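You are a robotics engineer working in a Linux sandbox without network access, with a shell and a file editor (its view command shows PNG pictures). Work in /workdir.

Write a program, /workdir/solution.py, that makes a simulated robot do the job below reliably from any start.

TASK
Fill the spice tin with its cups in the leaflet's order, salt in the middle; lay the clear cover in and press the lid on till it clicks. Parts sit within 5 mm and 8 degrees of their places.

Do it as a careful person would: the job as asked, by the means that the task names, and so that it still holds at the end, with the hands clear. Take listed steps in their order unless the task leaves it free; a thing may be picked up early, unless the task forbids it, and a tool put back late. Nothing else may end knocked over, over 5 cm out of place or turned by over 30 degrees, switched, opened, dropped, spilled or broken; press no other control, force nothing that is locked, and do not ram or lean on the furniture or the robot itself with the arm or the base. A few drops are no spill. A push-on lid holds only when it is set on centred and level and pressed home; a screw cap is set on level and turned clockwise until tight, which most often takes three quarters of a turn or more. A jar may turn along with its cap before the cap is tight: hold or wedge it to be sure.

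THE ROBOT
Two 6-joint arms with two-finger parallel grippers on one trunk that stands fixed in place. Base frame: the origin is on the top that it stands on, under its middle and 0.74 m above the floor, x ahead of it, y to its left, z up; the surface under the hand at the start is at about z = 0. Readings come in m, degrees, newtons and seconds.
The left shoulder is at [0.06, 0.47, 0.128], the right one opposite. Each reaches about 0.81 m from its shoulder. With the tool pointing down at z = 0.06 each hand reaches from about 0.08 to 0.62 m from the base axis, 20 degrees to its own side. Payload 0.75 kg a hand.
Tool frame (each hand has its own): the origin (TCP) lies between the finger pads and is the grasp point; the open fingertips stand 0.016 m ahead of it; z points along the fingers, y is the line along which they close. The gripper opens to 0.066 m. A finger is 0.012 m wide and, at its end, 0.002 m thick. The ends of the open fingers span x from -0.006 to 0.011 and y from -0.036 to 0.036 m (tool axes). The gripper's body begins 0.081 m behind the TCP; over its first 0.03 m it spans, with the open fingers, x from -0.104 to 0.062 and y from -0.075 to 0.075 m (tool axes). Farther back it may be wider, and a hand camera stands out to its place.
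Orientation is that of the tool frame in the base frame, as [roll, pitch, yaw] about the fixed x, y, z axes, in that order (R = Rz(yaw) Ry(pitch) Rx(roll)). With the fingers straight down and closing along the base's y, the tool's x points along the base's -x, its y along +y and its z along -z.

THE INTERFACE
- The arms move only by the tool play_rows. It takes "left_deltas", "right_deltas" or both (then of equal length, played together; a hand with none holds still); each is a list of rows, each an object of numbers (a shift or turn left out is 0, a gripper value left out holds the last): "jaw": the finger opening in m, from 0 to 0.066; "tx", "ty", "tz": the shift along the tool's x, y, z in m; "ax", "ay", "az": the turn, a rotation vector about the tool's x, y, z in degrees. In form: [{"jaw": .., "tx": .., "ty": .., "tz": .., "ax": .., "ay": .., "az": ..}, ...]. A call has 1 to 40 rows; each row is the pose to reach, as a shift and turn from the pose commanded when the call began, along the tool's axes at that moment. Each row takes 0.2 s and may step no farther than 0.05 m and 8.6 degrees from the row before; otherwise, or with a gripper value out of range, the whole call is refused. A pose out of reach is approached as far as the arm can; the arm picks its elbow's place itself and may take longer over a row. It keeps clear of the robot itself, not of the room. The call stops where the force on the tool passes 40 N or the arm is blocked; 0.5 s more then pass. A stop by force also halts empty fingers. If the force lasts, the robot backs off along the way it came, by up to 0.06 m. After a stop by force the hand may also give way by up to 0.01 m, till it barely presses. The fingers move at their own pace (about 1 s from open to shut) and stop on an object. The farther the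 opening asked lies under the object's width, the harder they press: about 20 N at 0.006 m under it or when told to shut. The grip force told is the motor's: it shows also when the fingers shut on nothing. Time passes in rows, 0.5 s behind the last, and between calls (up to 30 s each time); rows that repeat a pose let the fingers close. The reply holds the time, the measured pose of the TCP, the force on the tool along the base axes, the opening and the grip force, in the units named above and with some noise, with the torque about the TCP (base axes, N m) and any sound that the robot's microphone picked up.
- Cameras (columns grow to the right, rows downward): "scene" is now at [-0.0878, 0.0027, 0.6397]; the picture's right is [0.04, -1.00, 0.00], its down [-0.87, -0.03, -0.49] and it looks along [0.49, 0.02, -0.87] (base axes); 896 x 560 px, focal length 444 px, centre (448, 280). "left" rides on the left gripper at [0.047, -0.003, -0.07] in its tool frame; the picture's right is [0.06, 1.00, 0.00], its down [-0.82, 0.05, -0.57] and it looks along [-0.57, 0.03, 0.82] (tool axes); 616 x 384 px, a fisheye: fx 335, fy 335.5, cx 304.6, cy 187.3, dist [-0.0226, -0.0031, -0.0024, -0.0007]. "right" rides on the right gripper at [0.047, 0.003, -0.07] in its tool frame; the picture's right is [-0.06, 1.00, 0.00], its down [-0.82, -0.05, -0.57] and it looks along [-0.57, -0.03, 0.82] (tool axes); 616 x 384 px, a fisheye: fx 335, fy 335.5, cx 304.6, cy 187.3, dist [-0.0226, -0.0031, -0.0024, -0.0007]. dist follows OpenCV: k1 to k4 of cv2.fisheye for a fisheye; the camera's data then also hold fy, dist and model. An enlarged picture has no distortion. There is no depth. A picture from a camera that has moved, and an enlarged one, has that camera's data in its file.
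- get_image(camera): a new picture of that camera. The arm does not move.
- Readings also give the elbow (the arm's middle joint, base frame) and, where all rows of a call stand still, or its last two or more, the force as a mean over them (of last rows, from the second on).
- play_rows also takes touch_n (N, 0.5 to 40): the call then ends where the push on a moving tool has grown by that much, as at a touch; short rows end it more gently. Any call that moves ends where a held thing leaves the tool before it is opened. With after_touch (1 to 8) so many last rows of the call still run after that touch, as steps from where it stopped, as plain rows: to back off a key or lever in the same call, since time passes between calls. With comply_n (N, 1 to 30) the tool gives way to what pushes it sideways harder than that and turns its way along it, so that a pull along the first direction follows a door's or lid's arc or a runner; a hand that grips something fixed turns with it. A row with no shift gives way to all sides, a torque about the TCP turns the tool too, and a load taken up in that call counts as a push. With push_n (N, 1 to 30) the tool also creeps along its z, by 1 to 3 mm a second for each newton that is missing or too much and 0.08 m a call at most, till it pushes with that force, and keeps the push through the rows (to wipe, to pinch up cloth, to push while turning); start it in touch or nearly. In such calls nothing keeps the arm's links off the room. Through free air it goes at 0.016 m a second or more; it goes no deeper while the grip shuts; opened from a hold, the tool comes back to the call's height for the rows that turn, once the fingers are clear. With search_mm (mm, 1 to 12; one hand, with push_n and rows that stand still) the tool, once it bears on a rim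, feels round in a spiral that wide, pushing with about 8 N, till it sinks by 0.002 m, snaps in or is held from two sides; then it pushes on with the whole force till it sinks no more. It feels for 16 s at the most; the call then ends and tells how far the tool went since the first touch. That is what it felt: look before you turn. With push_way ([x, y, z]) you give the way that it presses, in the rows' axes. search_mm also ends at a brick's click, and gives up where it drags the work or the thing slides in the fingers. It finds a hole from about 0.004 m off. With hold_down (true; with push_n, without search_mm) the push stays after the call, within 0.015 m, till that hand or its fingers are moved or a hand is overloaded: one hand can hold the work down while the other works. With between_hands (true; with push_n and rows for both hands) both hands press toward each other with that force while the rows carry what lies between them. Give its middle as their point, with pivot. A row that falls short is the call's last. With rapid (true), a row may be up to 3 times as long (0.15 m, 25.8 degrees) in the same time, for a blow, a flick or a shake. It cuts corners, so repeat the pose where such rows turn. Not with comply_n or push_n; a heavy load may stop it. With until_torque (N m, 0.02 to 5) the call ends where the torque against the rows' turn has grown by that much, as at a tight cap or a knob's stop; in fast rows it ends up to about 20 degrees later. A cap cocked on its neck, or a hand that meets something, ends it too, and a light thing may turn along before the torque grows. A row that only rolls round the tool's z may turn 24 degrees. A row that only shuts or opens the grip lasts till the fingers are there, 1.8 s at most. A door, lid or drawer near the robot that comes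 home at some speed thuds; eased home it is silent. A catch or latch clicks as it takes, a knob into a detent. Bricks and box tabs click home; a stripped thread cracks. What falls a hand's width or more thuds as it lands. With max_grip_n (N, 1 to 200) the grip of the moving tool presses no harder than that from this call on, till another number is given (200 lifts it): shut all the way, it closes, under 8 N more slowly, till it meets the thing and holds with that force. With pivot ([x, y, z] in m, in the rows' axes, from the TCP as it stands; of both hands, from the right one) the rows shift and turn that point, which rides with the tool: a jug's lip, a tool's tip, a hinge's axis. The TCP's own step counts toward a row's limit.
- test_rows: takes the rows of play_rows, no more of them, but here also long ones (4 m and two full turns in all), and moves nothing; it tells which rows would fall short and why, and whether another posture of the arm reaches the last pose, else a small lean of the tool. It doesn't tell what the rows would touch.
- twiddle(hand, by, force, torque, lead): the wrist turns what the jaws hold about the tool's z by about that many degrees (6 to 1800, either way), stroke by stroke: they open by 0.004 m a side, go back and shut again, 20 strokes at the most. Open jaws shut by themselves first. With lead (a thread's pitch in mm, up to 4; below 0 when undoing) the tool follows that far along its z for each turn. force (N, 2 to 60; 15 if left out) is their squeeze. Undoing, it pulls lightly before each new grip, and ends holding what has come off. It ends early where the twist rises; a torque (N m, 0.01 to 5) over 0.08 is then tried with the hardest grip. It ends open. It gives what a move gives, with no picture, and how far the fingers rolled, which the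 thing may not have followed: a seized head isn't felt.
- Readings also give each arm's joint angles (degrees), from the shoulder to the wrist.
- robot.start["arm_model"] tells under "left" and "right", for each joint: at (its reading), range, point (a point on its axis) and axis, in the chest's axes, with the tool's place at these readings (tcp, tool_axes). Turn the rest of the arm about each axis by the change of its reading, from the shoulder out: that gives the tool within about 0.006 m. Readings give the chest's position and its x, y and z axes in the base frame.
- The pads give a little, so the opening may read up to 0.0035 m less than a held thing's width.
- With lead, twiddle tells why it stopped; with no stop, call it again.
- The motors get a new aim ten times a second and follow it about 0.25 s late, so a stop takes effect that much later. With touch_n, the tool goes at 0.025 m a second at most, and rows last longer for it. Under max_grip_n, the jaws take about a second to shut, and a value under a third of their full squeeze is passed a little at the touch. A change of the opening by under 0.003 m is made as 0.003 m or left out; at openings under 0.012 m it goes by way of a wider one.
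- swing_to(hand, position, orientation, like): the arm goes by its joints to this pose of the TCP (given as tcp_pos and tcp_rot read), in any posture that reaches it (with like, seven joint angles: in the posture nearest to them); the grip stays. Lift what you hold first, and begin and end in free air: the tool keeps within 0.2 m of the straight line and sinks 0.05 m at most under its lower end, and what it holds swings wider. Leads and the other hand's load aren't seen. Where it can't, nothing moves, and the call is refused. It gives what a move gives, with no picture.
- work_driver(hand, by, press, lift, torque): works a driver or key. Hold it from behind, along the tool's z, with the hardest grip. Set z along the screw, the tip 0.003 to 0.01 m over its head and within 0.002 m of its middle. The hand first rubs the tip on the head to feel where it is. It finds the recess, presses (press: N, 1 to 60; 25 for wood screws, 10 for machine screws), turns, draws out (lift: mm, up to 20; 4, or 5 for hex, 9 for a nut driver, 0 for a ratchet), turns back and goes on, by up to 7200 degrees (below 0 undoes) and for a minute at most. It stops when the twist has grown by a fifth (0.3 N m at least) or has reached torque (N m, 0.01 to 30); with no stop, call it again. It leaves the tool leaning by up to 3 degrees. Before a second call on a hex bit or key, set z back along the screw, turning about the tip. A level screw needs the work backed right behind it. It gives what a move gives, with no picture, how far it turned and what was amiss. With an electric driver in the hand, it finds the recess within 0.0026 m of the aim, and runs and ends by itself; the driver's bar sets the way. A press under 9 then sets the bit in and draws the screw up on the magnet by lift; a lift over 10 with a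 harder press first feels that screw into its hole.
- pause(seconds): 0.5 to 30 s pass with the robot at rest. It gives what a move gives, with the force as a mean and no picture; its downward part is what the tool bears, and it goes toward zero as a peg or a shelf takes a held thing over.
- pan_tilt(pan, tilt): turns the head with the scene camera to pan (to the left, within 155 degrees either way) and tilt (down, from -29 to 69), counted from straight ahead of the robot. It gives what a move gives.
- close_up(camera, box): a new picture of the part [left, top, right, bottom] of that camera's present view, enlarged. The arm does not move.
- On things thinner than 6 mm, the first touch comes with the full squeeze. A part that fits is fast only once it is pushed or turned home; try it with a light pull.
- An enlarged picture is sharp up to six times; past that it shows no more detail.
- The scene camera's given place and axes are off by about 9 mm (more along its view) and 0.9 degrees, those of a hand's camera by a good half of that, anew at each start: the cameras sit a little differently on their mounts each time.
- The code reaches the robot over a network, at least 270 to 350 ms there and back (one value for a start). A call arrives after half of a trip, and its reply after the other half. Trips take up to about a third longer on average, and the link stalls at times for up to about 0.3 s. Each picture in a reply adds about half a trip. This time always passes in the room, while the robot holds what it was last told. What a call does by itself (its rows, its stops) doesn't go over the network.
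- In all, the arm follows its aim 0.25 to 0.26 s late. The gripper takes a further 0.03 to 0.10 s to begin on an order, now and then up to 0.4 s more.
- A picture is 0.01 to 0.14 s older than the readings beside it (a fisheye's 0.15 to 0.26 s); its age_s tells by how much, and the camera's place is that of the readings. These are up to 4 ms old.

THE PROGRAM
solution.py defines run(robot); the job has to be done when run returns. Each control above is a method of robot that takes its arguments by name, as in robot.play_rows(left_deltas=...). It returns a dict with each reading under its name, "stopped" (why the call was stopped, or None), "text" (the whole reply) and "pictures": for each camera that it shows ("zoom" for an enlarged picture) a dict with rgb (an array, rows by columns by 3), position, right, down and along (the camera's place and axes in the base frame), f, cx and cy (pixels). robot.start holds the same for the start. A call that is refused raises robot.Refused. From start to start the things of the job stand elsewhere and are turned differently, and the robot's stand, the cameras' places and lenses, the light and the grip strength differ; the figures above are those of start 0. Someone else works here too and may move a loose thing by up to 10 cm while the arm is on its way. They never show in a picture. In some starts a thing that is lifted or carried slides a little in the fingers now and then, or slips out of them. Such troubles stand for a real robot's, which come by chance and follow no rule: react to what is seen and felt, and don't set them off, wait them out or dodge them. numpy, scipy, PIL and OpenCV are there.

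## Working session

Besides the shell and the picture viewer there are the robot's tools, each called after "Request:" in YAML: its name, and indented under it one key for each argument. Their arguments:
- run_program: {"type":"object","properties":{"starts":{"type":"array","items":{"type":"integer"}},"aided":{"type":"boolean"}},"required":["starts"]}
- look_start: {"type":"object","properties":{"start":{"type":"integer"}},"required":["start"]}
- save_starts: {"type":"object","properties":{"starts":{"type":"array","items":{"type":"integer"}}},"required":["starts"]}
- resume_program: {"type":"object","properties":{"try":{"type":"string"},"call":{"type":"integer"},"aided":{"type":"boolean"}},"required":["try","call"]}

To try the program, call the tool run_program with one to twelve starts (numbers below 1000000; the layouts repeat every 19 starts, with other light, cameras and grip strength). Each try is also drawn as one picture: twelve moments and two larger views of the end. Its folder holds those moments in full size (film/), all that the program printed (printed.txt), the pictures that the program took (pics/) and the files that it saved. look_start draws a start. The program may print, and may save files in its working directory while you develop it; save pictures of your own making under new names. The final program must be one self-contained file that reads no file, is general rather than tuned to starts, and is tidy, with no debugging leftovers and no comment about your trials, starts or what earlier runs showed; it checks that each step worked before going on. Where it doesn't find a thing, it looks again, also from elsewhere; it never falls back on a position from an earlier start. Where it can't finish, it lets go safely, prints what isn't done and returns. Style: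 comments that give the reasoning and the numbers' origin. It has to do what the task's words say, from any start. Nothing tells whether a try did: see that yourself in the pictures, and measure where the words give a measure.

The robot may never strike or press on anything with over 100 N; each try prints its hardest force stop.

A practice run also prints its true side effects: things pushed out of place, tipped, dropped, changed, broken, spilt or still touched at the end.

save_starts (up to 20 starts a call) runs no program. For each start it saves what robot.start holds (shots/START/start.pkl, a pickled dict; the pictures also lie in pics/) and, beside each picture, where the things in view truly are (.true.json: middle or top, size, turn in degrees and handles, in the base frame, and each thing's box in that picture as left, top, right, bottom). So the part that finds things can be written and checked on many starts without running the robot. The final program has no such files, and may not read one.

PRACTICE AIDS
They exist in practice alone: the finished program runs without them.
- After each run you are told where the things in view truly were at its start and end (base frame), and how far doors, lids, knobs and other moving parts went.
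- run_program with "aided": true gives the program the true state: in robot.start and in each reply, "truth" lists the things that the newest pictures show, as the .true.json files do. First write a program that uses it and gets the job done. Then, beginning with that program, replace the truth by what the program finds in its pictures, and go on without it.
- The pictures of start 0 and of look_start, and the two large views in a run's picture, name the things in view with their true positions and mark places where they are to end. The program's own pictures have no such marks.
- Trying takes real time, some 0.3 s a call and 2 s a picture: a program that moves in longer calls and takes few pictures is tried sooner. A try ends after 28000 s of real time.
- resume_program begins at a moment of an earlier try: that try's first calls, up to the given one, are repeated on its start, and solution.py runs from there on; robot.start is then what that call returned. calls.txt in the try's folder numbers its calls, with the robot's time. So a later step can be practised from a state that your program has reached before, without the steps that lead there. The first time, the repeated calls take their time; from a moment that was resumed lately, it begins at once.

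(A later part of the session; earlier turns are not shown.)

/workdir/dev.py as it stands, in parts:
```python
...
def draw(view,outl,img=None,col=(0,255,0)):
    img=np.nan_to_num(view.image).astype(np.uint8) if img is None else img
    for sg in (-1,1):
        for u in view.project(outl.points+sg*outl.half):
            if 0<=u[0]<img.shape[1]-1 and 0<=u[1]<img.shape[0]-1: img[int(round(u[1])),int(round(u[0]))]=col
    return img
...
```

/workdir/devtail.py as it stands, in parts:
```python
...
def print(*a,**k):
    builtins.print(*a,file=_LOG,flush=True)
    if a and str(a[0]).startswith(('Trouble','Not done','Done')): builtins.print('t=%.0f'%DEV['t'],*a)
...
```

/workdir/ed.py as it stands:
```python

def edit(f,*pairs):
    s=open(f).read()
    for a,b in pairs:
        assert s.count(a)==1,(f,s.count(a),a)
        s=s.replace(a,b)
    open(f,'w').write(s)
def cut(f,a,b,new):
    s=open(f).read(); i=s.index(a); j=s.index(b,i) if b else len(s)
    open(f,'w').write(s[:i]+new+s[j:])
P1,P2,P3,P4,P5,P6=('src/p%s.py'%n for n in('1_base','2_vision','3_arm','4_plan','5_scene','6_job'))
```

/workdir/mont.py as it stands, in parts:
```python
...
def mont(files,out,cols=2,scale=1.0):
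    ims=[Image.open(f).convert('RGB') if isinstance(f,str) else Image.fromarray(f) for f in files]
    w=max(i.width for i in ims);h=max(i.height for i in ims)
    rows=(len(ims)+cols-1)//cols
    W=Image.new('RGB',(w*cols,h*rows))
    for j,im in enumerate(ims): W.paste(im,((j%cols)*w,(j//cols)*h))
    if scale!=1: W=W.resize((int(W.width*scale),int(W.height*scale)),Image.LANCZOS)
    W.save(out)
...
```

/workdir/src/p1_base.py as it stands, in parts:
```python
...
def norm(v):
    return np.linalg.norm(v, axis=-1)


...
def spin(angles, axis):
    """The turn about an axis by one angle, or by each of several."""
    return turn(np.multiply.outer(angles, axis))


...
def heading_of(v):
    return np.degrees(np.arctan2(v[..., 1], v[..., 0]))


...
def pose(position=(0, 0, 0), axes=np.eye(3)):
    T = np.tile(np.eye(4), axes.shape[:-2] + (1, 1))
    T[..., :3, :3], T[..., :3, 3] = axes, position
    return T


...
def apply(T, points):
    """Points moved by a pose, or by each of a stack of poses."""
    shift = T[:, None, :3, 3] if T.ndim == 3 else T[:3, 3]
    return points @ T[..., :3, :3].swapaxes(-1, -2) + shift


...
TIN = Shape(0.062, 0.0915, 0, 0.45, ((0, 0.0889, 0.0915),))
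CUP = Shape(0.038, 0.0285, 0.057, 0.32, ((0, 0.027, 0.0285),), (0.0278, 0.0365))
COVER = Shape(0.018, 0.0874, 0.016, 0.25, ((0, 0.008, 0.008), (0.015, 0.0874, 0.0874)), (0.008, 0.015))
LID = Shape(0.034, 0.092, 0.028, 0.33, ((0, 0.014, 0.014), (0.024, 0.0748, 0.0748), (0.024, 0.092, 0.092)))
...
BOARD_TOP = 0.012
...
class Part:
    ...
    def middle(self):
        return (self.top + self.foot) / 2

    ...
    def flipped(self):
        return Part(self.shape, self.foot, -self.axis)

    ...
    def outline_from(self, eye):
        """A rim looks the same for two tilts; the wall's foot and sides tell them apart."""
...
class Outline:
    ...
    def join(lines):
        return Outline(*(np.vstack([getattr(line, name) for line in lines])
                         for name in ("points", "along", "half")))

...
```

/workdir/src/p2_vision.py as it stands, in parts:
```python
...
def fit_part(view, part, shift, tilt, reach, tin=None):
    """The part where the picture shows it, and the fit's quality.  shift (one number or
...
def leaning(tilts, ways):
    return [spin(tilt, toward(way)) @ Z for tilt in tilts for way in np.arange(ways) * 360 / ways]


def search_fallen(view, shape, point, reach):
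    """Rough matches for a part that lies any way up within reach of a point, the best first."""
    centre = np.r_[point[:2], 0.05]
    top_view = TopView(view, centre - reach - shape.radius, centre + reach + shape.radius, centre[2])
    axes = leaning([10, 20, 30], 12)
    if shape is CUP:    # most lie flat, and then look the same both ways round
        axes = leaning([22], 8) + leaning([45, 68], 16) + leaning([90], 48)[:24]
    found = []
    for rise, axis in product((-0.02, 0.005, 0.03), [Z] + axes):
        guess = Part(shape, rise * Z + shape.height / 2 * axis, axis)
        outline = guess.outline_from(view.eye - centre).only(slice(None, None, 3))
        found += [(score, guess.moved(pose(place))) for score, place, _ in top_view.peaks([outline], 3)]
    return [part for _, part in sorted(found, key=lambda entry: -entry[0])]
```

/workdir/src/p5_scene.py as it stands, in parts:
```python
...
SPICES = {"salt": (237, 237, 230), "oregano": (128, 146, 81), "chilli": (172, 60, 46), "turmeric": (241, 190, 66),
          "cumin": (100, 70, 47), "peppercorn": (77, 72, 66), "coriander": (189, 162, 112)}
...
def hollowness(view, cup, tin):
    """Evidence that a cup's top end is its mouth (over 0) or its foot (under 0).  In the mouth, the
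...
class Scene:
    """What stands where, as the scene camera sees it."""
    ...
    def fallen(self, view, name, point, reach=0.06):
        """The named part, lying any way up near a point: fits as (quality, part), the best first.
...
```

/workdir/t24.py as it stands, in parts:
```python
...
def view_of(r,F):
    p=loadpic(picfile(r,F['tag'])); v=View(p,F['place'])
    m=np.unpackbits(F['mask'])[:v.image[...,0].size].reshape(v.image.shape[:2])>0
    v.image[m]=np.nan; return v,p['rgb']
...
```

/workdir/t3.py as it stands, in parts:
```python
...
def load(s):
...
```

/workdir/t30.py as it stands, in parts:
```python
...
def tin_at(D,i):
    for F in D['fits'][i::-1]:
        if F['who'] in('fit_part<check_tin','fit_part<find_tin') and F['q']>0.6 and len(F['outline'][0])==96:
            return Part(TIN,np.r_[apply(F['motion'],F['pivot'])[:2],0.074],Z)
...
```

```bash
cd /workdir && python - <<'EOF'
from ed import *
edit(P2,("""        axes = leaning([22], 8) + leaning([45, 68], 16) + leaning([90], 48)[:24]
""","""        axes = leaning([22], 8) + leaning([45, 68], 16) + leaning([90], 48)[:24] + [-Z]
"""))
EOF
cat > t36.py <<'EOF'
from t30 import *
# groups of hand views taken by find, with the scene rebuilt from the truth
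def groups(r):
    D=pickle.load(open(r+'/dev.pkl','rb')); by={}
    for i,F in enumerate(D['fits']):
        if F['who']=='fit_part<fallen' and 'zoom' not in F['tag'] and abs(norm(F['outline'][0]-F['pivot']).min()-0.028)<0.003: by.setdefault(F['tag'],[]).append(i)
    G=[]
    for t,I in by.items():
        p=np.median([D['fits'][i]['outline'][0].mean(0) for i in I],0); n=int(t.split('_')[0])
        if G and len(G[-1])<4 and n-G[-1][-1][0]<=4 and norm((p-G[-1][0][2])[:2])<0.04 and t[-4:]==G[-1][-1][3][-4:]: G[-1].append((n,I[0],p,t))
        else: G.append([(n,I[0],p,t)])
    for g in G:
        if len(g)<3: continue
        T={}; k=0
        for c in D['calls']:
            k+=c[1]=='pan_tilt'
            if c[0]+k>g[-1][0]: break
            for t in c[3].get('truth') or []: T[t['name']]=t
        tin=tin_at(D,g[0][1]); off=tin.middle-T['round spice tin']['centre']; S=Scene(None); S.parts={'tin':tin}
        B=[F for F in D['fits'][:g[0][1]] if F['who'].startswith('find_board')][-1]; P=apply(B['motion'],B['outline'][0]); c=P.mean(0); e=P[19]-P[0]
        S.board=pose(c-BOARD_TOP*Z,spin((heading_of(e)+45)%90-45,Z))
        odd=[n for n in SPICES if T[n+' cup']['tilt']>35]
        if not odd: continue
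        name=odd[0]
        for n,key,sh in [(n,n+' cup',CUP) for n in SPICES]+[('cover','clear cover',COVER),('lid','spice tin lid',LID)]:
            if n!=name and key in T: S.parts[n]=Part(sh,np.array(T[key]['centre'])+off+sh.height/2*Z,Z)
        yield r[5:8]+r[-2:]+' %4d'%g[0][0],S,name,np.array(T[name+' cup']['centre'])+off,T[name+' cup']['tilt'],np.mean([e[2] for e in g],0),[(r,D['fits'][e[1]]) for e in g]
if __name__=='__main__':
    out=[]
    for r in sorted(sum((glob.glob(p) for p in ('runs/029*','runs/031*','runs/032*')),[]))[int(sys.argv[1])::2]:
        for nm,S,name,c,tilt,p,VF in groups(r):
            V=[view_of(*e)[0] for e in VF]
            true=norm((p-c)[:2])<0.035
            if not true and sum(o['nm'][:5]==nm[:5] and not o['true'] for o in out)>7: continue
            F=[S.fallen(v,name,p,0.03) for v in V]
            print(nm,name[:4],'T' if true else 'F','t%3d r%3.0f'%(tilt,1e3*norm((c-S.tin.top)[:2])),' | '.join('q%.2f e%3.0f t%3.0f'%(f[0][0],1e3*norm(f[0][1].middle-c),f[0][1].tilt) if f else '-' for f in F),flush=True)
            tr=lambda P:(P.top,P.axis)
            out.append(dict(nm=nm,name=name,true=true,c=c,tilt=tilt,VF=VF,tin=tr(S.tin),F=[[(q,*tr(P)) for q,P in f] for f in F]))
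    pickle.dump(out,open('/tmp/g%s.pkl'%sys.argv[1],'wb'))
EOF
(timeout 570 python t36.py 0 > /tmp/a.txt 2>&1 & timeout 570 python t36.py 1 > /tmp/b.txt 2>&1; wait); cat /tmp/a.txt /tmp/b.txt
```

```text
02968  183 turm T t 90 r413 q0.40 e 32 t 43 | q0.47 e  4 t 93 | q0.65 e  2 t 91 | q0.45 e 15 t 84
02968  200 turm F t 90 r413 q0.50 e179 t 46 | q0.48 e154 t 88 | q0.43 e131 t 59 | q0.50 e170 t 81
02968  210 turm T t 90 r413 q0.52 e 10 t 87 | q0.60 e  3 t 91 | q0.41 e  5 t 91 | q0.42 e 40 t 43
02968  246 turm T t 90 r413 q0.46 e 35 t 43 | q0.50 e  5 t 87 | q0.65 e  3 t 91 | q0.44 e 36 t 64
02968  280 turm T t 90 r413 q0.43 e 36 t 43 | q0.50 e  3 t 88 | q0.62 e  2 t 91 | q0.47 e 17 t 98
02968  290 turm F t 90 r413 - | q0.33 e1077 t 67 | q0.37 e1104 t 84
02968  297 turm T t 90 r413 q0.50 e 10 t 91 | q0.63 e  3 t 92 | q0.40 e  5 t 90 | q0.36 e  3 t 86
02968  333 turm T t 90 r413 q0.38 e  3 t 92 | q0.52 e  3 t 88 | q0.62 e  3 t 91 | q0.45 e 16 t 98
02968  442 cumi T t 90 r129 q0.45 e  3 t 88 | q0.48 e  3 t 90 | q0.50 e  4 t 92 | q0.50 e  4 t 88
02968  593 cori F t 69 r 55 - | - | q0.37 e203 t 37 | -
02968  602 cori T t 69 r 55 q0.41 e  1 t 67 | q0.30 e 51 t 71 | q0.35 e 39 t 47 | q0.35 e 29 t 69
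02970   84 salt T t 90 r281 q0.40 e  3 t 88 | q0.49 e  3 t 87 | q0.48 e  4 t 92 | q0.53 e  2 t 89
02970  196 oreg T t 90 r 58 q0.51 e  3 t 90 | q0.57 e  2 t 86 | q0.32 e  0 t 92 | q0.60 e 14 t 88
02970  239 oreg T t 91 r290 q0.34 e 12 t 24 | q0.58 e 15 t 94 | q0.70 e  2 t 89 | q0.50 e  5 t 89
02970  249 oreg T t 91 r290 q0.68 e  2 t 89 | q0.53 e  4 t 91 | q0.55 e  5 t 91 | q0.57 e  6 t 92
02970  258 oreg T t 91 r290 q0.55 e  3 t 89 | q0.68 e  1 t 89 | q0.53 e  2 t 92 | q0.59 e  6 t 91
02970  270 oreg T t 91 r290 q0.47 e 55 t 84 | q0.54 e  1 t 90 | q0.60 e  4 t 90 | q0.58 e 50 t 95
02970  314 oreg T t180 r284 q0.65 e  5 t  4 | q0.82 e 17 t 10 | q0.51 e 10 t175 | q0.65 e  3 t179
02970  324 oreg T t180 r284 q0.72 e 11 t 10 | q0.83 e 22 t  6 | q0.62 e 24 t 18 | q0.70 e  3 t174
02970  340 oreg F t180 r284 q0.47 e487 t 88 | - | q0.38 e477 t 84
02970  374 oreg F t180 r284 - | - | -
02970  398 oreg F t180 r284 q0.34 e607 t 58 | q0.41 e609 t 86 | q0.43 e609 t 52 | q0.48 e588 t 88
02970  408 oreg F t180 r284 q0.55 e110 t 88 | q0.60 e104 t 70 | q0.50 e115 t 91
02970  427 oreg F t180 r284 q0.38 e611 t 46 | q0.45 e588 t 88 | q0.35 e602 t 55 | q0.43 e618 t 84
02970  499 oreg T t180 r290 q0.70 e  1 t178 | q0.65 e  2 t179 | q0.51 e  1 t179 | q0.61 e  1 t175
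02970  539 oreg T t180 r290 q0.71 e  1 t178 | q0.64 e  1 t179 | q0.55 e  1 t179 | q0.59 e  1 t178
02970  583 oreg T t180 r214 q0.66 e  4 t178 | q0.62 e 17 t 15 | q0.56 e  6 t  4 | q0.54 e 18 t 36
02970  614 oreg F t180 r214 q0.49 e397 t102 | - | q0.32 e377 t 83 | -
02970  627 oreg F t180 r214 q0.33 e496 t 96 | q0.42 e481 t 86 | q0.42 e501 t 52 | q0.46 e498 t 88
02970  637 oreg F t180 r214 q0.60 e192 t 88 | q0.55 e201 t 96 | q0.47 e194 t 92
02970  653 oreg T t180 r214 q0.59 e  4 t171 | q0.60 e  3 t171 | q0.91 e  1 t177 | q0.86 e  2 t174
02970  690 oreg T t180 r214 q0.60 e  1 t  6 | q0.55 e  1 t179 | q0.58 e  0 t179 | q0.56 e  1 t179
03172  101 oreg T t 59 r 55 q0.49 e  3 t 51 | q0.57 e  1 t 60 | q0.59 e  1 t 60 | q0.63 e  3 t 57
03172  242 chil F t 88 r114 - | q0.50 e107 t101 | -
03172  249 chil F t 88 r114 q0.58 e143 t103 | q0.32 e104 t 84 | q0.32 e108 t 67 | q0.32 e102 t 85
03172  258 chil T t 88 r114 q0.55 e  2 t 90 | q0.45 e 24 t 38 | q0.49 e 11 t 91 | q0.59 e  2 t 90
03172  327 chil F t180 r138 - | - | -
03172  334 chil T t180 r138 q0.60 e  1 t179 | q0.63 e  1 t179 | q0.51 e  2 t179 | q0.76 e  1 t179
03172  362 chil F t180 r138 q0.32 e189 t 90 | q0.51 e143 t103 | -
03172  369 chil T t180 r138 q0.59 e  1 t179 | q0.61 e  2 t179 | q0.54 e  4 t179 | q0.78 e  1 t179
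03172  379 chil F t180 r138 q0.58 e244 t103 | q0.31 e263 t 84 | - | q0.31 e270 t 86
02967   84 salt T t 88 r 47 q0.47 e  3 t 85 | q0.69 e  2 t 89 | q0.48 e  5 t 87 | q0.49 e  1 t 88
02967  142 salt T t 88 r163 q0.37 e  3 t 86 | q0.50 e  3 t 88 | q0.44 e  3 t 89 | q0.42 e 14 t 84
02967  178 salt T t 88 r163 q0.39 e  3 t 86 | q0.49 e  2 t 88 | q0.42 e  2 t 89 | q0.48 e  4 t 90
02967  497 pepp F t 73 r  1 q0.34 e 62 t 49 | - | q0.67 e 71 t101 | -
02967  507 pepp T t 73 r  1 q0.31 e 55 t 90 | q0.32 e 55 t 23 | q0.41 e  9 t 99 | q0.33 e 31 t 65
02969  121 oreg T t 88 r210 q0.51 e  2 t 88 | q0.58 e  6 t 85 | q0.61 e  2 t 89 | q0.58 e  2 t 87
02969  460 cori F t 90 r130 q0.33 e210 t 92 | - | q0.51 e133 t 78 | -
02969  470 cori F t 90 r130 - | q0.33 e116 t102 | q0.36 e 75 t 96
02969  488 cori F t 90 r130 q0.41 e725 t 91 | q0.42 e813 t 78 | q0.37 e716 t 84
02969  498 cori T t 90 r130 q0.52 e  2 t 90 | q0.58 e  2 t 89 | q0.50 e  5 t 88 | q0.47 e  2 t 87
02971  245 cumi F t 88 r161 q0.34 e114 t 98 | q0.32 e131 t 96 | - | -
02971  255 cumi T t 88 r161 q0.48 e  4 t 93 | q0.51 e  4 t 91 | q0.50 e  5 t 91 | q0.48 e  3 t 93
02971  310 cumi F t 88 r253 - | - | q0.35 e259 t 95 | q0.30 e208 t 82
02971  320 cumi T t 88 r253 q0.45 e  2 t 87 | q0.50 e  3 t 87 | q0.57 e  4 t 93 | q0.40 e 14 t 82
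02971  467 cori F t 90 r154 q0.61 e 85 t101 | q0.32 e 44 t 74 | q0.46 e100 t 81 | -
02971  477 cori T t 90 r154 q0.41 e  4 t 93 | q0.46 e  5 t 94 | q0.43 e 13 t 93
03173  168 salt T t180 r194 q0.70 e  1 t179 | q0.64 e  1 t179 | q0.51 e  1 t178 | q0.73 e  1 t179
03173  194 salt T t180 r194 q0.70 e  2 t179 | q0.65 e  1 t179 | q0.48 e  1 t179 | q0.71 e  1 t179
03173  236 salt T t180 r 17 q0.68 e  2 t179 | q0.77 e  2 t178 | q0.59 e  1 t179 | q0.77 e 10 t 22
03175  110 oreg T t 88 r 51 q0.39 e  4 t 96 | q0.67 e  2 t 93 | q0.49 e  4 t 96 | q0.60 e  3 t 92
03175  554 cori F t 90 r 57 - | - | q0.36 e101 t 76 | -
03175  564 cori F t 90 r 57 q0.62 e117 t102 | - | q0.45 e 68 t 79 | -
03175  574 cori F t 90 r 57 q0.38 e 43 t 81 | q0.53 e 24 t 95 | q0.32 e113 t 45 | q0.46 e  3 t 89
03175  586 cori T t 90 r 57 q0.51 e  6 t 88 | q0.36 e 14 t 39 | q0.46 e 10 t 93 | q0.32 e  1 t 20
03175  602 cori F t 90 r 57 q0.40 e667 t 44 | q0.40 e638 t 97 | - | q0.44 e607 t 80
03175  618 cori F t 90 r 57 q0.38 e410 t 55 | q0.42 e402 t 75 | q0.32 e381 t 63 | q0.44 e396 t 82
03175  634 cori T t 90 r 57 q0.50 e 23 t 66 | q0.35 e  9 t 38 | q0.47 e  2 t 91 | q0.31 e 10 t 47
03175  672 cori F t 90 r 57 - | - | q0.32 e 43 t 94 | -
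03175  682 cori T t 90 r 57 q0.45 e 42 t 95 | q0.44 e 15 t 64 | q0.47 e  2 t 92 | q0.34 e  4 t100
03175  708 cori F t 90 r 57 - | - | q0.37 e101 t 77 | -
03175  718 cori T t 90 r 57 q0.46 e 42 t 95 | q0.56 e  4 t 94 | q0.48 e  3 t 87 | q0.36 e  6 t102
03175  744 cori F t 90 r 57 - | - | q0.37 e 98 t 79 | -
03175  754 cori T t 90 r 57 q0.53 e  3 t 90 | q0.40 e 15 t 51 | q0.43 e  1 t 88 | q0.31 e 13 t104
03177  111 oreg T t 88 r120 q0.55 e  4 t 93 | q0.62 e  4 t 91 | q0.62 e  2 t 87 | q0.55 e  3 t 90
03177  145 oreg T t 88 r161 q0.52 e  4 t 93 | q0.52 e  2 t 90 | q0.44 e  4 t 99 | q0.61 e  4 t 91
03177  189 oreg T t 88 r138 q0.53 e  4 t 87 | q0.51 e  4 t 83 | q0.51 e  3 t 93 | q0.51 e  3 t 89
03177  389 chil T t 88 r125 q0.40 e 12 t 89 | q0.49 e 14 t 89 | q0.55 e  5 t 90 | q0.52 e  4 t 87
03273  126 salt T t180 r  1 q0.68 e  3 t179 | q0.86 e  3 t178 | q0.60 e  1 t179 | q0.74 e  3 t179
03275  186 oreg F t139 r 54 q0.49 e  1 t 39 | q0.46 e  9 t 41 | q0.39 e 59 t 83
03275  196 oreg F t139 r 54 q0.47 e  2 t 39 | q0.51 e  8 t 43 | q0.31 e 58 t 92
```

```bash
cd /workdir && sed -i "s/^    pickle.dump(out/            pickle.dump(out/" t36.py && (OMP_NUM_THREADS=1 OPENBLAS_NUM_THREADS=1 python t36.py 0 > /tmp/a.txt 2>&1 & OMP_NUM_THREADS=1 OPENBLAS_NUM_THREADS=1 python t36.py 1 > /tmp/b.txt 2>&1; wait); grep "^032" /tmp/a.txt /tmp/b.txt | cut -d: -f2
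```

```text
Still running in the background as job /tmp/bash_jobs.1000/d57b0c50dba7 (pid 9308).
```

```bash
cd /workdir && cat /tmp/bash_jobs.1000/d57b0c50dba7/stdout; cat > t37.py <<'EOF'
from t30 import *
G=pickle.load(open('/tmp/g%s.pkl'%sys.argv[1],'rb')); out=[]
for g in G:
    V=[view_of(*e)[0] for e in g['VF']]; tin=Part(TIN,*g['tin']); C=[]
    for f in g['F']:
        kept=[]
        for q,top,ax in f:
            p=Part(CUP,top,ax)
            if len(kept)<2 and all(norm(p.middle-o.middle)>0.006 or abs(p.axis@o.axis)<0.99 for _,o in kept): kept.append((q,p))
        C+=kept
    R=[]
    for q,p in C:
        fits=[fit_part(v,p,0.004,3,0.005,tin) for v in V]
        R.append(((q,p.top,p.axis),[(qq,s.top,s.axis) for s,qq in fits]))
    g['R']=R; g['VF']=None; out.append(g)
pickle.dump(out,open('/tmp/h%s.pkl'%sys.argv[1],'wb'))
EOF
export OMP_NUM_THREADS=1 OPENBLAS_NUM_THREADS=1; time (python t37.py 0 & python t37.py 1; wait)
```

```text
03272  122 oreg T t 88 r190 q0.44 e  2 t 86 | q0.55 e  5 t 84 | q0.54 e  3 t 87 | q0.43 e  1 t 88
03272  338 turm T t180 r 58 q0.77 e  4 t179 | q0.60 e  3 t179 | q0.62 e 45 t 89 | q0.76 e  2 t178
03272  348 turm T t180 r 58 q0.79 e  4 t178 | q0.64 e  3 t179 | q0.54 e  3 t179 | q0.78 e  2 t179
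03272  363 turm F t180 r 58 q0.49 e385 t 61 | q0.58 e374 t 82 | q0.68 e378 t 91 | q0.41 e397 t 94
03272  373 turm F t180 r 58 q0.49 e376 t 95 | q0.45 e357 t 53 | q0.59 e372 t 91
03272  381 turm T t180 r 58 q0.71 e  5 t179 | q0.88 e  1 t179 | q0.81 e  2 t178 | q0.79 e  0 t179
03272  438 turm T t 90 r299 q0.50 e  3 t 93 | q0.48 e 27 t 97 | q0.44 e  6 t 91 | q0.57 e  3 t 89
03272  672 pepp F t180 r 60 q0.44 e 45 t 91 | q0.81 e  3 t178 | q0.88 e  3 t179 | q0.66 e  5 t179
03272  682 pepp F t180 r 60 q0.66 e130 t103 | - | q0.43 e110 t 75 | -
03272  705 pepp T t180 r 60 q0.78 e  5 t177 | q0.70 e  2 t179 | q0.81 e  2 t178 | q0.71 e  2 t178
03274  129 salt T t180 r249 q0.48 e  3 t179 | q0.75 e  5 t179 | q0.50 e  5 t179 | q0.79 e  6 t175
03274  321 oreg F t180 r248 - | q0.31 e251 t 10 | -
03274  328 oreg T t180 r248 q0.61 e  3 t179 | q0.76 e  4 t179 | q0.56 e  4 t179 | q0.61 e  5 t179
03274  375 oreg F t180 r248 - | q0.38 e251 t 80 | -
03274  382 oreg T t180 r248 q0.45 e  3 t179 | q0.72 e  4 t179 | q0.50 e  5 t179 | q0.76 e  5 t179
03274  428 oreg F t180 r267 - | q0.38 e271 t 79 | -
03274  435 oreg T t180 r267 q0.55 e  3 t179 | q0.69 e  4 t179 | q0.57 e  5 t179 | q0.62 e  5 t179
03276  239 turm T t180 r 59 q0.61 e  5 t180 | q0.55 e  3 t179 | q0.88 e  2 t179 | q0.82 e  3 t179
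03276  249 turm T t180 r 59 q0.60 e  4 t179 | q0.63 e 26 t 82 | q0.86 e  2 t179
03276  259 turm T t180 r 59 q0.63 e  4 t179 | q0.60 e  3 t179 | q0.85 e  3 t179
03276  266 turm F t180 r 59 q0.39 e632 t 86 | q0.36 e610 t 90 | q0.42 e611 t 88 | q0.36 e650 t 69
03276  276 turm F t180 r 59 q0.53 e633 t 86 | q0.33 e609 t 93 | q0.51 e657 t 48 | q0.33 e628 t 80
03276  286 turm F t180 r 59 q0.37 e405 t 54 | q0.46 e376 t 79 | q0.39 e390 t 47 | q0.58 e376 t 93
03276  296 turm T t180 r 59 q0.82 e  2 t179 | q0.69 e  1 t180 | q0.85 e  3 t178 | q0.83 e  3 t179
03276  306 turm T t180 r 59 q0.83 e  3 t178 | q0.84 e  1 t179 | q0.68 e  1 t180 | q0.86 e  3 t178
03276  322 turm F t180 r 59 q0.60 e376 t 89 | q0.43 e382 t 56 | q0.48 e374 t 96 | q0.37 e354 t 49
03276  343 turm T t180 r 59 q0.73 e  5 t178 | q0.52 e 13 t 44 | q0.78 e  3 t179 | q0.66 e  2 t179
03276  359 turm F t180 r 59 q0.38 e352 t 94 | q0.55 e313 t 93 | q0.43 e330 t 59 | q0.60 e319 t 89
03276  395 turm T t180 r 59 q0.63 e  3 t178 | q0.59 e 26 t 81 | q0.87 e  3 t179 | q0.83 e  3 t179
03276  405 turm T t180 r 59 q0.63 e  4 t179 | q0.61 e 26 t 81 | q0.85 e  2 t179 | q0.85 e  3 t179
03276  415 turm T t180 r 59 q0.61 e  4 t179 | q0.62 e 26 t 82 | q0.86 e  2 t179
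03276  422 turm F t180 r 59 q0.49 e633 t 86 | q0.35 e638 t 98 | q0.38 e594 t 72
03276  447 turm T t180 r 59 q0.84 e  2 t179 | q0.65 e  1 t180 | q0.87 e  3 t178 | q0.83 e  3 t178
03276  457 turm T t180 r 59 q0.82 e  3 t178 | q0.82 e  2 t179 | q0.65 e  1 t180 | q0.80 e  3 t179
03276  473 turm F t180 r 59 q0.60 e376 t 89 | q0.44 e389 t 58 | q0.49 e373 t 84 | q0.39 e339 t 49
03276  491 turm F t180 r 59 q0.44 e585 t 88 | - | q0.36 e625 t 83 | q0.35 e603 t 81
03276  504 turm T t180 r 59 q0.67 e  5 t179 | q0.46 e 11 t 43 | q0.78 e  3 t179 | q0.67 e  2 t179
03276  601 turm T t180 r 59 q0.85 e  3 t179 | q0.62 e  4 t179 | q0.58 e  3 t179 | q0.83 e  2 t179
03276  611 turm T t180 r 59 q0.86 e  3 t179 | q0.62 e  4 t179 | q0.64 e 26 t 82 | q0.88 e  2 t179
03276  621 turm T t180 r 59 q0.83 e  2 t178 | q0.61 e  4 t179 | q0.60 e 26 t 82 | q0.86 e  2 t179
03276  641 turm T t180 r 59 q0.82 e  2 t179 | q0.74 e  1 t180 | q0.86 e  3 t178 | q0.84 e  3 t179
03276  651 turm T t180 r 59 q0.83 e  3 t178 | q0.78 e  2 t179 | q0.66 e  1 t180 | q0.81 e  3 t179
03276  688 turm T t180 r 59 q0.71 e  6 t179 | q0.50 e 12 t 43 | q0.78 e  2 t177 | q0.67 e  2 t179
03276  787 turm T t180 r 59 q0.85 e  3 t178 | q0.60 e  4 t179 | q0.59 e 26 t 81 | q0.88 e  2 t179
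03276 1030 cori T t 88 r155 q0.57 e  2 t 87 | q0.53 e  2 t 88 | q0.53 e  3 t 88 | q0.52 e  2 t 87
03276 1158 cori T t 88 r157 q0.47 e  3 t 94 | q0.47 e  2 t 89 | q0.53 e  3 t 88 | q0.45 e  3 t 93
03273  126 salt T t180 r  1 q0.68 e  3 t179 | q0.86 e  3 t178 | q0.60 e  1 t179 | q0.74 e  3 t179
03275  186 oreg F t139 r 54 q0.49 e  1 t 39 | q0.46 e  9 t 41 | q0.39 e 59 t 83
03275  196 oreg F t139 r 54 q0.47 e  2 t 39 | q0.51 e  8 t 43 | q0.31 e 58 t 92
03275  211 oreg F t139 r 54 q0.31 e673 t 73 | q0.42 e715 t 86 | - | q0.35 e655 t 76
03275  221 oreg T t139 r 54 q0.46 e  2 t 41 | q0.35 e 45 t 41 | q0.39 e  3 t 40 | q0.41 e 19 t 35
03275  435 turm F t180 r145 q0.30 e200 t  1 | - | q0.44 e125 t 73 | q0.32 e175 t107
03275  445 turm T t180 r145 q0.43 e  4 t  2 | q0.73 e  1 t179 | q0.57 e  1 t179 | q0.52 e  3 t172
03275  625 cumi F t180 r194 q0.36 e251 t  8 | - | q0.44 e176 t 71 | -
03275  635 cumi F t180 r194 q0.63 e199 t103 | q0.34 e151 t 95 | q0.50 e198 t 80 | -
03275  645 cumi T t180 r194 q0.67 e  3 t179 | q0.72 e  2 t179 | q0.60 e  1 t179 | q0.57 e  2 t179
03277  181 oreg T t124 r 55 q0.48 e 69 t 75 | q0.45 e  4 t 55 | q0.38 e  3 t 58 | q0.49 e  1 t123
03277  394 chil F t180 r 60 q0.60 e180 t107 | - | - | q0.31 e155 t104
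03277  405 chil T t180 r 60 q0.72 e  2 t179 | q0.67 e 16 t 14 | q0.67 e  2 t178 | q0.76 e  2 t179
03277  414 chil T t180 r 60 q0.71 e  2 t178 | q0.64 e 16 t 13 | q0.66 e  2 t179 | q0.72 e  3 t179
03277  423 chil F t180 r 60 q0.48 e650 t102 | q0.41 e753 t 86 | q0.42 e706 t 96
03277  436 chil T t180 r 60 q0.62 e  6 t179 | q0.62 e  3 t179 | q0.69 e 23 t 96 | q0.75 e  1 t178
03277  446 chil T t180 r 60 q0.76 e  6 t176 | q0.69 e 20 t110 | q0.72 e  2 t178 | q0.80 e  5 t179
03277  493 chil F t180 r148 q0.32 e646 t 82 | q0.44 e652 t 93 | - | q0.37 e666 t 82
03277  502 chil T t180 r148 q0.70 e  2 t179 | q0.61 e 10 t178 | q0.72 e  2 t178
real	3m10.143s
user	4m5.548s
sys	0m21.766s
```

```bash
cd /workdir && cat > t38.py <<'EOF'
from dev import *
G=pickle.load(open('/tmp/h0.pkl','rb'))+pickle.load(open('/tmp/h1.pkl','rb'))
P=lambda e:Part(CUP,e[1],e[2])
def right(g,p): return norm(p.middle-g['c'])<0.008 and min(abs(p.tilt-g['tilt']),abs(180-p.tilt-g['tilt']))<12
def old(g):
    fits=[(f[0][0],P(f[0])) for f in g['F'] if f]
    for q,p in sorted(fits,key=lambda e:-e[0]):
        if sum(norm(o.middle-p.middle)<0.01 and abs(o.axis@p.axis)>0.98 for _,o in fits)>1: return 1,p
    return 0,None
def new(g,d=0.008,c=0.99,mode='mean'):
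    best=(0,None)
    for cand,fits in g['R']:
        p=P(cand); qs=[e[0]*(norm(P(e).middle-p.middle)<d and abs(e[2]@p.axis)>c) for e in fits]
        s={'mean':np.mean(qs),'second':sorted(qs)[-2],'third':sorted(qs)[-3],'top3':np.mean(sorted(qs)[-3:]),'median':np.median(qs)}[mode]
        if s>best[0]: best=(s,p)
    return best
for g in G: g['true']=g['true'] or any(f and right(g,P(f[0])) for f in g['F'])
print(sum(g['true'] for g in G),'true',sum(not g['true'] for g in G),'false')
def rep(name,R,th):
    a=[(g['true'],s>th,s>th and right(g,p)) for g,(s,p) in zip(G,R)]
    print(name,th,'T right',sum(t and r for t,x,r in a),'T wrong',sum(t and x and not r for t,x,r in a),'T none',sum(t and not x for t,x,r in a),'F accepted',sum(x and not t for t,x,r in a))
rep('old',[old(g) for g in G],0.5)
for mode in ('mean','top3','median','third'):
  for d,c in ((0.008,0.99),(0.012,0.98)):
    R=[new(g,d,c,mode) for g in G]
    for th in (0.25,0.3,0.35): rep('%s %s'%(mode,d),R,th)
R=[new(g,0.012,0.98) for g in G]
for g,(s,p) in zip(G,R):
    if (g['true'] and (s<0.36 or not right(g,p))) or (not g['true'] and s>0.27): print(g['nm'],g['true'],'%.2f'%s,p and ('e%.0f t%.0f/%d'%(1e3*norm(p.middle-g['c']),p.tilt,g['tilt']),p.middle.round(3)),'old',old(g)[0])
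EOF
python t38.py
```

```text
102 true 55 false
old 0.5 T right 94 T wrong 1 T none 7 F accepted 3
mean 0.008 0.25 T right 97 T wrong 5 T none 0 F accepted 23
mean 0.008 0.3 T right 97 T wrong 5 T none 0 F accepted 12
mean 0.008 0.35 T right 97 T wrong 2 T none 3 F accepted 6
mean 0.012 0.25 T right 98 T wrong 4 T none 0 F accepted 36
mean 0.012 0.3 T right 98 T wrong 4 T none 0 F accepted 19
mean 0.012 0.35 T right 98 T wrong 2 T none 2 F accepted 7
top3 0.008 0.25 T right 97 T wrong 5 T none 0 F accepted 40
top3 0.008 0.3 T right 97 T wrong 5 T none 0 F accepted 23
top3 0.008 0.35 T right 97 T wrong 3 T none 2 F accepted 13
top3 0.012 0.25 T right 96 T wrong 6 T none 0 F accepted 46
top3 0.012 0.3 T right 96 T wrong 6 T none 0 F accepted 29
top3 0.012 0.35 T right 96 T wrong 5 T none 1 F accepted 16
median 0.008 0.25 T right 98 T wrong 4 T none 0 F accepted 18
median 0.008 0.3 T right 98 T wrong 4 T none 0 F accepted 14
median 0.008 0.35 T right 97 T wrong 4 T none 1 F accepted 6
median 0.012 0.25 T right 96 T wrong 6 T none 0 F accepted 27
median 0.012 0.3 T right 96 T wrong 6 T none 0 F accepted 16
median 0.012 0.35 T right 95 T wrong 6 T none 1 F accepted 8
third 0.008 0.25 T right 97 T wrong 3 T none 2 F accepted 10
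third 0.008 0.3 T right 97 T wrong 3 T none 2 F accepted 4
third 0.008 0.35 T right 94 T wrong 3 T none 5 F accepted 1
third 0.012 0.25 T right 97 T wrong 4 T none 1 F accepted 15
third 0.012 0.3 T right 97 T wrong 4 T none 1 F accepted 7
third 0.012 0.35 T right 95 T wrong 4 T none 3 F accepted 3
02970  340 False 0.32 ('e487 t88/180', array([ 0.439, -0.579,  0.024])) old 0
02970  408 False 0.44 ('e115 t91/180', array([ 0.171, -0.317,  0.043])) old 1
02970  637 False 0.45 ('e192 t88/180', array([ 0.168, -0.314,  0.041])) old 1
03172  249 False 0.29 ('e143 t103/88', array([ 0.476, -0.165,  0.047])) old 0
03172  446 False 0.29 ('e226 t103/180', array([ 0.476, -0.165,  0.047])) old 0
03174  342 True 0.33 ('e15 t85/89', array([ 0.374, -0.147,  0.052])) old 1
03174  549 False 0.30 ('e122 t48/88', array([ 0.31 , -0.054,  0.063])) old 0
03272  363 False 0.37 ('e372 t82/180', array([0.232, 0.253, 0.044])) old 0
03272  373 False 0.36 ('e376 t95/180', array([0.235, 0.258, 0.025])) old 0
03272  682 False 0.31 ('e130 t103/180', array([ 0.374, -0.04 ,  0.049])) old 0
03274  321 False 0.33 ('e251 t10/180', array([ 0.322, -0.059,  0.059])) old 0
03274  375 False 0.34 ('e251 t3/180', array([ 0.313, -0.058,  0.072])) old 0
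03276  266 False 0.28 ('e611 t88/180', array([ 0.126, -0.58 ,  0.022])) old 1
03276  276 False 0.28 ('e612 t87/180', array([ 0.123, -0.58 ,  0.022])) old 0
03276  322 False 0.34 ('e374 t96/180', array([0.253, 0.317, 0.044])) old 0
03276  359 False 0.30 ('e319 t89/180', array([ 0.263, -0.323,  0.025])) old 0
03276  422 False 0.28 ('e594 t72/180', array([ 0.158, -0.577,  0.016])) old 0
03276  473 False 0.35 ('e374 t84/180', array([0.254, 0.317, 0.03 ])) old 0
02967  497 False 0.33 ('e71 t101/73', array([ 0.322, -0.082,  0.051])) old 0
02967  507 True 0.34 ('e9 t99/73', array([ 0.31 , -0.025,  0.072])) old 0
02969  488 False 0.35 ('e716 t84/90', array([ 0.088, -0.585,  0.042])) old 0
02971  467 False 0.32 ('e85 t101/90', array([ 0.392, -0.019,  0.05 ])) old 0
03175  564 False 0.33 ('e113 t4/90', array([ 0.381, -0.009,  0.058])) old 0
03275  196 True 0.46 ('e8 t43/139', array([0.319, 0.028, 0.042])) old 1
03275  635 False 0.30 ('e196 t21/180', array([ 0.378, -0.063,  0.061])) old 0
03277  394 False 0.28 ('e180 t107/180', array([ 0.384, -0.076,  0.044])) old 0
03277  423 False 0.35 ('e650 t102/180', array([ 0.104, -0.572,  0.038])) old 0
03277  493 False 0.43 ('e666 t82/180', array([ 0.046, -0.57 ,  0.015])) old 0
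03277  502 True 0.76 ('e10 t178/180', array([0.365, 0.019, 0.039])) old 1
```

```bash
cd /workdir && cat > t39.py <<'EOF'
from t30 import *
G=pickle.load(open('/tmp/g0.pkl','rb'))+pickle.load(open('/tmp/g1.pkl','rb')); ims=[]
for g in G:
    if g['nm'].split() in (['02970','408'],['03276','266'],['03276','359'],['03272','363']):
        for e,f in list(zip(g['VF'],g['F']))[:3]:
            v,rgb=view_of(*e)
            if f: rgb=draw(v,Part(CUP,*f[0][1:]).outline_from(v.eye),rgb)
            ims.append(rgb)
mont(ims,'pics/a.png',3,0.8)
EOF
rm -f pics/a.png; python t39.py
```

```text
(no output)
```

View /workdir/pics/a.png

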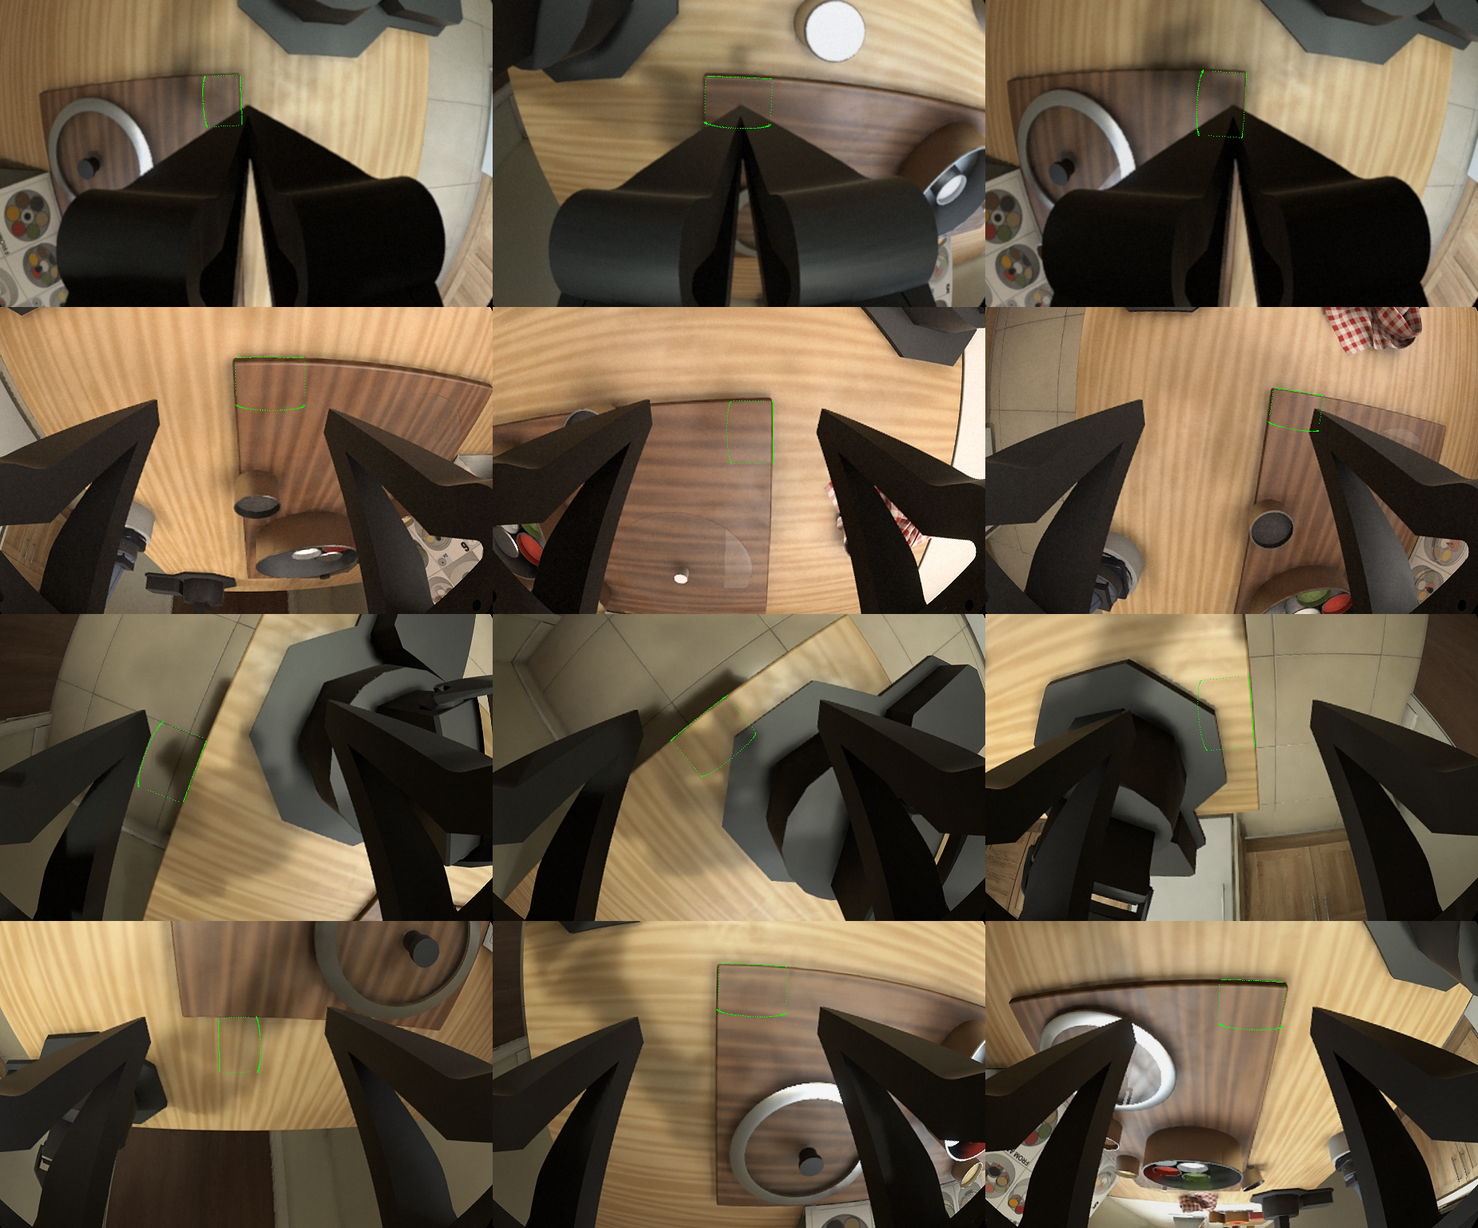

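```bash
cd /workdir && cat > t40.py <<'EOF'
from t30 import *
G=pickle.load(open('/tmp/g%s.pkl'%sys.argv[1],'rb')); P=lambda e:Part(CUP,e[1],e[2])
def right(g,p): return norm(p.middle-g['c'])<0.009 and min(abs(p.tilt-g['tilt']),abs(180-p.tilt-g['tilt']))<12
for g in G:
    fits=[(f[0][0],P(f[0])) for f in g['F'] if f]
    for q,p in sorted(fits,key=lambda e:-e[0]):
        if sum(norm(o.middle-p.middle)<0.01 and abs(o.axis@p.axis)>0.98 for _,o in fits)>1:
            V=[view_of(*e)[0] for e in g['VF']]; tin=Part(TIN,*g['tin'])
            E=[[fit_part(v,x,0.005,5,0.01,tin) for v in V] for x in (p,p.flipped())]
            H=[(sg*hollowness(v,s,tin),q) for sg,F in zip((1,-1),E) for v,(s,q) in zip(V,F)]; H=[h for h in H if h[0]]
            ev=[h for h,q in H if q>0.3]; flip=np.median(ev or [0])<0; best=max(E[int(flip)],key=lambda f:f[1])[0]
            print(g['nm'],'R' if right(g,p) else 'X','t%3d'%g['tilt'],'-> t%3.0f e%3.0f'%(best.tilt,1e3*norm(best.middle-g['c'])),'endq %.2f'%max([0]+[q for h,q in H]),' '.join('%.2f(%.2f)'%h for h in H),flush=True); break
EOF
export OMP_NUM_THREADS=1 OPENBLAS_NUM_THREADS=1; (python t40.py 0 > /tmp/a.txt & python t40.py 1 >/tmp/b.txt; wait); cat /tmp/a.txt /tmp/b.txt | awk '{for(i=1;i<=NF;i++) if($i=="endq") print $(i+1), $0}' | sort -n | head -16 | cut -c6-; echo; grep " X " /tmp/a.txt /tmp/b.txt; echo; cat /tmp/a.txt /tmp/b.txt | grep " t1[0-9][0-9] -> t *[0-9] \| t1[0-9][0-9] -> t [0-9][0-9] \| e [0-9][0-9] "
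```

```text
02967   84 R t 88 -> t 89 e  1 endq 0.00 
02970  270 R t 91 -> t 90 e  4 endq 0.00 
02970  314 R t180 -> t  3 e  8 endq 0.00 
02970  408 X t180 -> t 88 e110 endq 0.00 
02970  583 R t180 -> t178 e  4 endq 0.00 
02970  637 X t180 -> t 88 e192 endq 0.00 
02970  653 R t180 -> t178 e  1 endq 0.00 
03172  258 R t 88 -> t 90 e  2 endq 0.00 
03174  342 R t 89 -> t 88 e  8 endq 0.00 
03276  266 X t180 -> t 88 e611 endq 0.00 
02970  196 R t 90 -> t 86 e  2 endq 0.31 0.25(0.31)
03175  754 R t 90 -> t 89 e  2 endq 0.31 -1.65(0.31)
02967  142 R t 88 -> t 88 e  3 endq 0.33 0.79(0.33)
02967  178 R t 88 -> t 88 e  2 endq 0.35 0.87(0.35)
02970  249 R t 91 -> t 89 e  4 endq 0.35 -0.61(0.35)
03175  682 R t 90 -> t 90 e  3 endq 0.35 0.39(0.35)

/tmp/a.txt:02970  408 X t180 -> t 88 e110 endq 0.00 
/tmp/a.txt:02970  637 X t180 -> t 88 e192 endq 0.00 
/tmp/a.txt:03276  266 X t180 -> t 88 e611 endq 0.00 

02970  314 R t180 -> t  3 e  8 endq 0.00 
02970  408 X t180 -> t 88 e110 endq 0.00 
02970  637 X t180 -> t 88 e192 endq 0.00 
03276  266 X t180 -> t 88 e611 endq 0.00 
03277  405 R t180 -> t  3 e  5 endq 0.60 1.21(0.35) -0.43(0.40) -0.34(0.60)
03277  414 R t180 -> t  3 e  5 endq 0.58 1.14(0.37) -0.44(0.54) -0.35(0.58)
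03277  446 R t180 -> t  2 e  9 endq 0.61 -0.28(0.56) -1.06(0.41) 0.12(0.61) 1.15(0.52)
```

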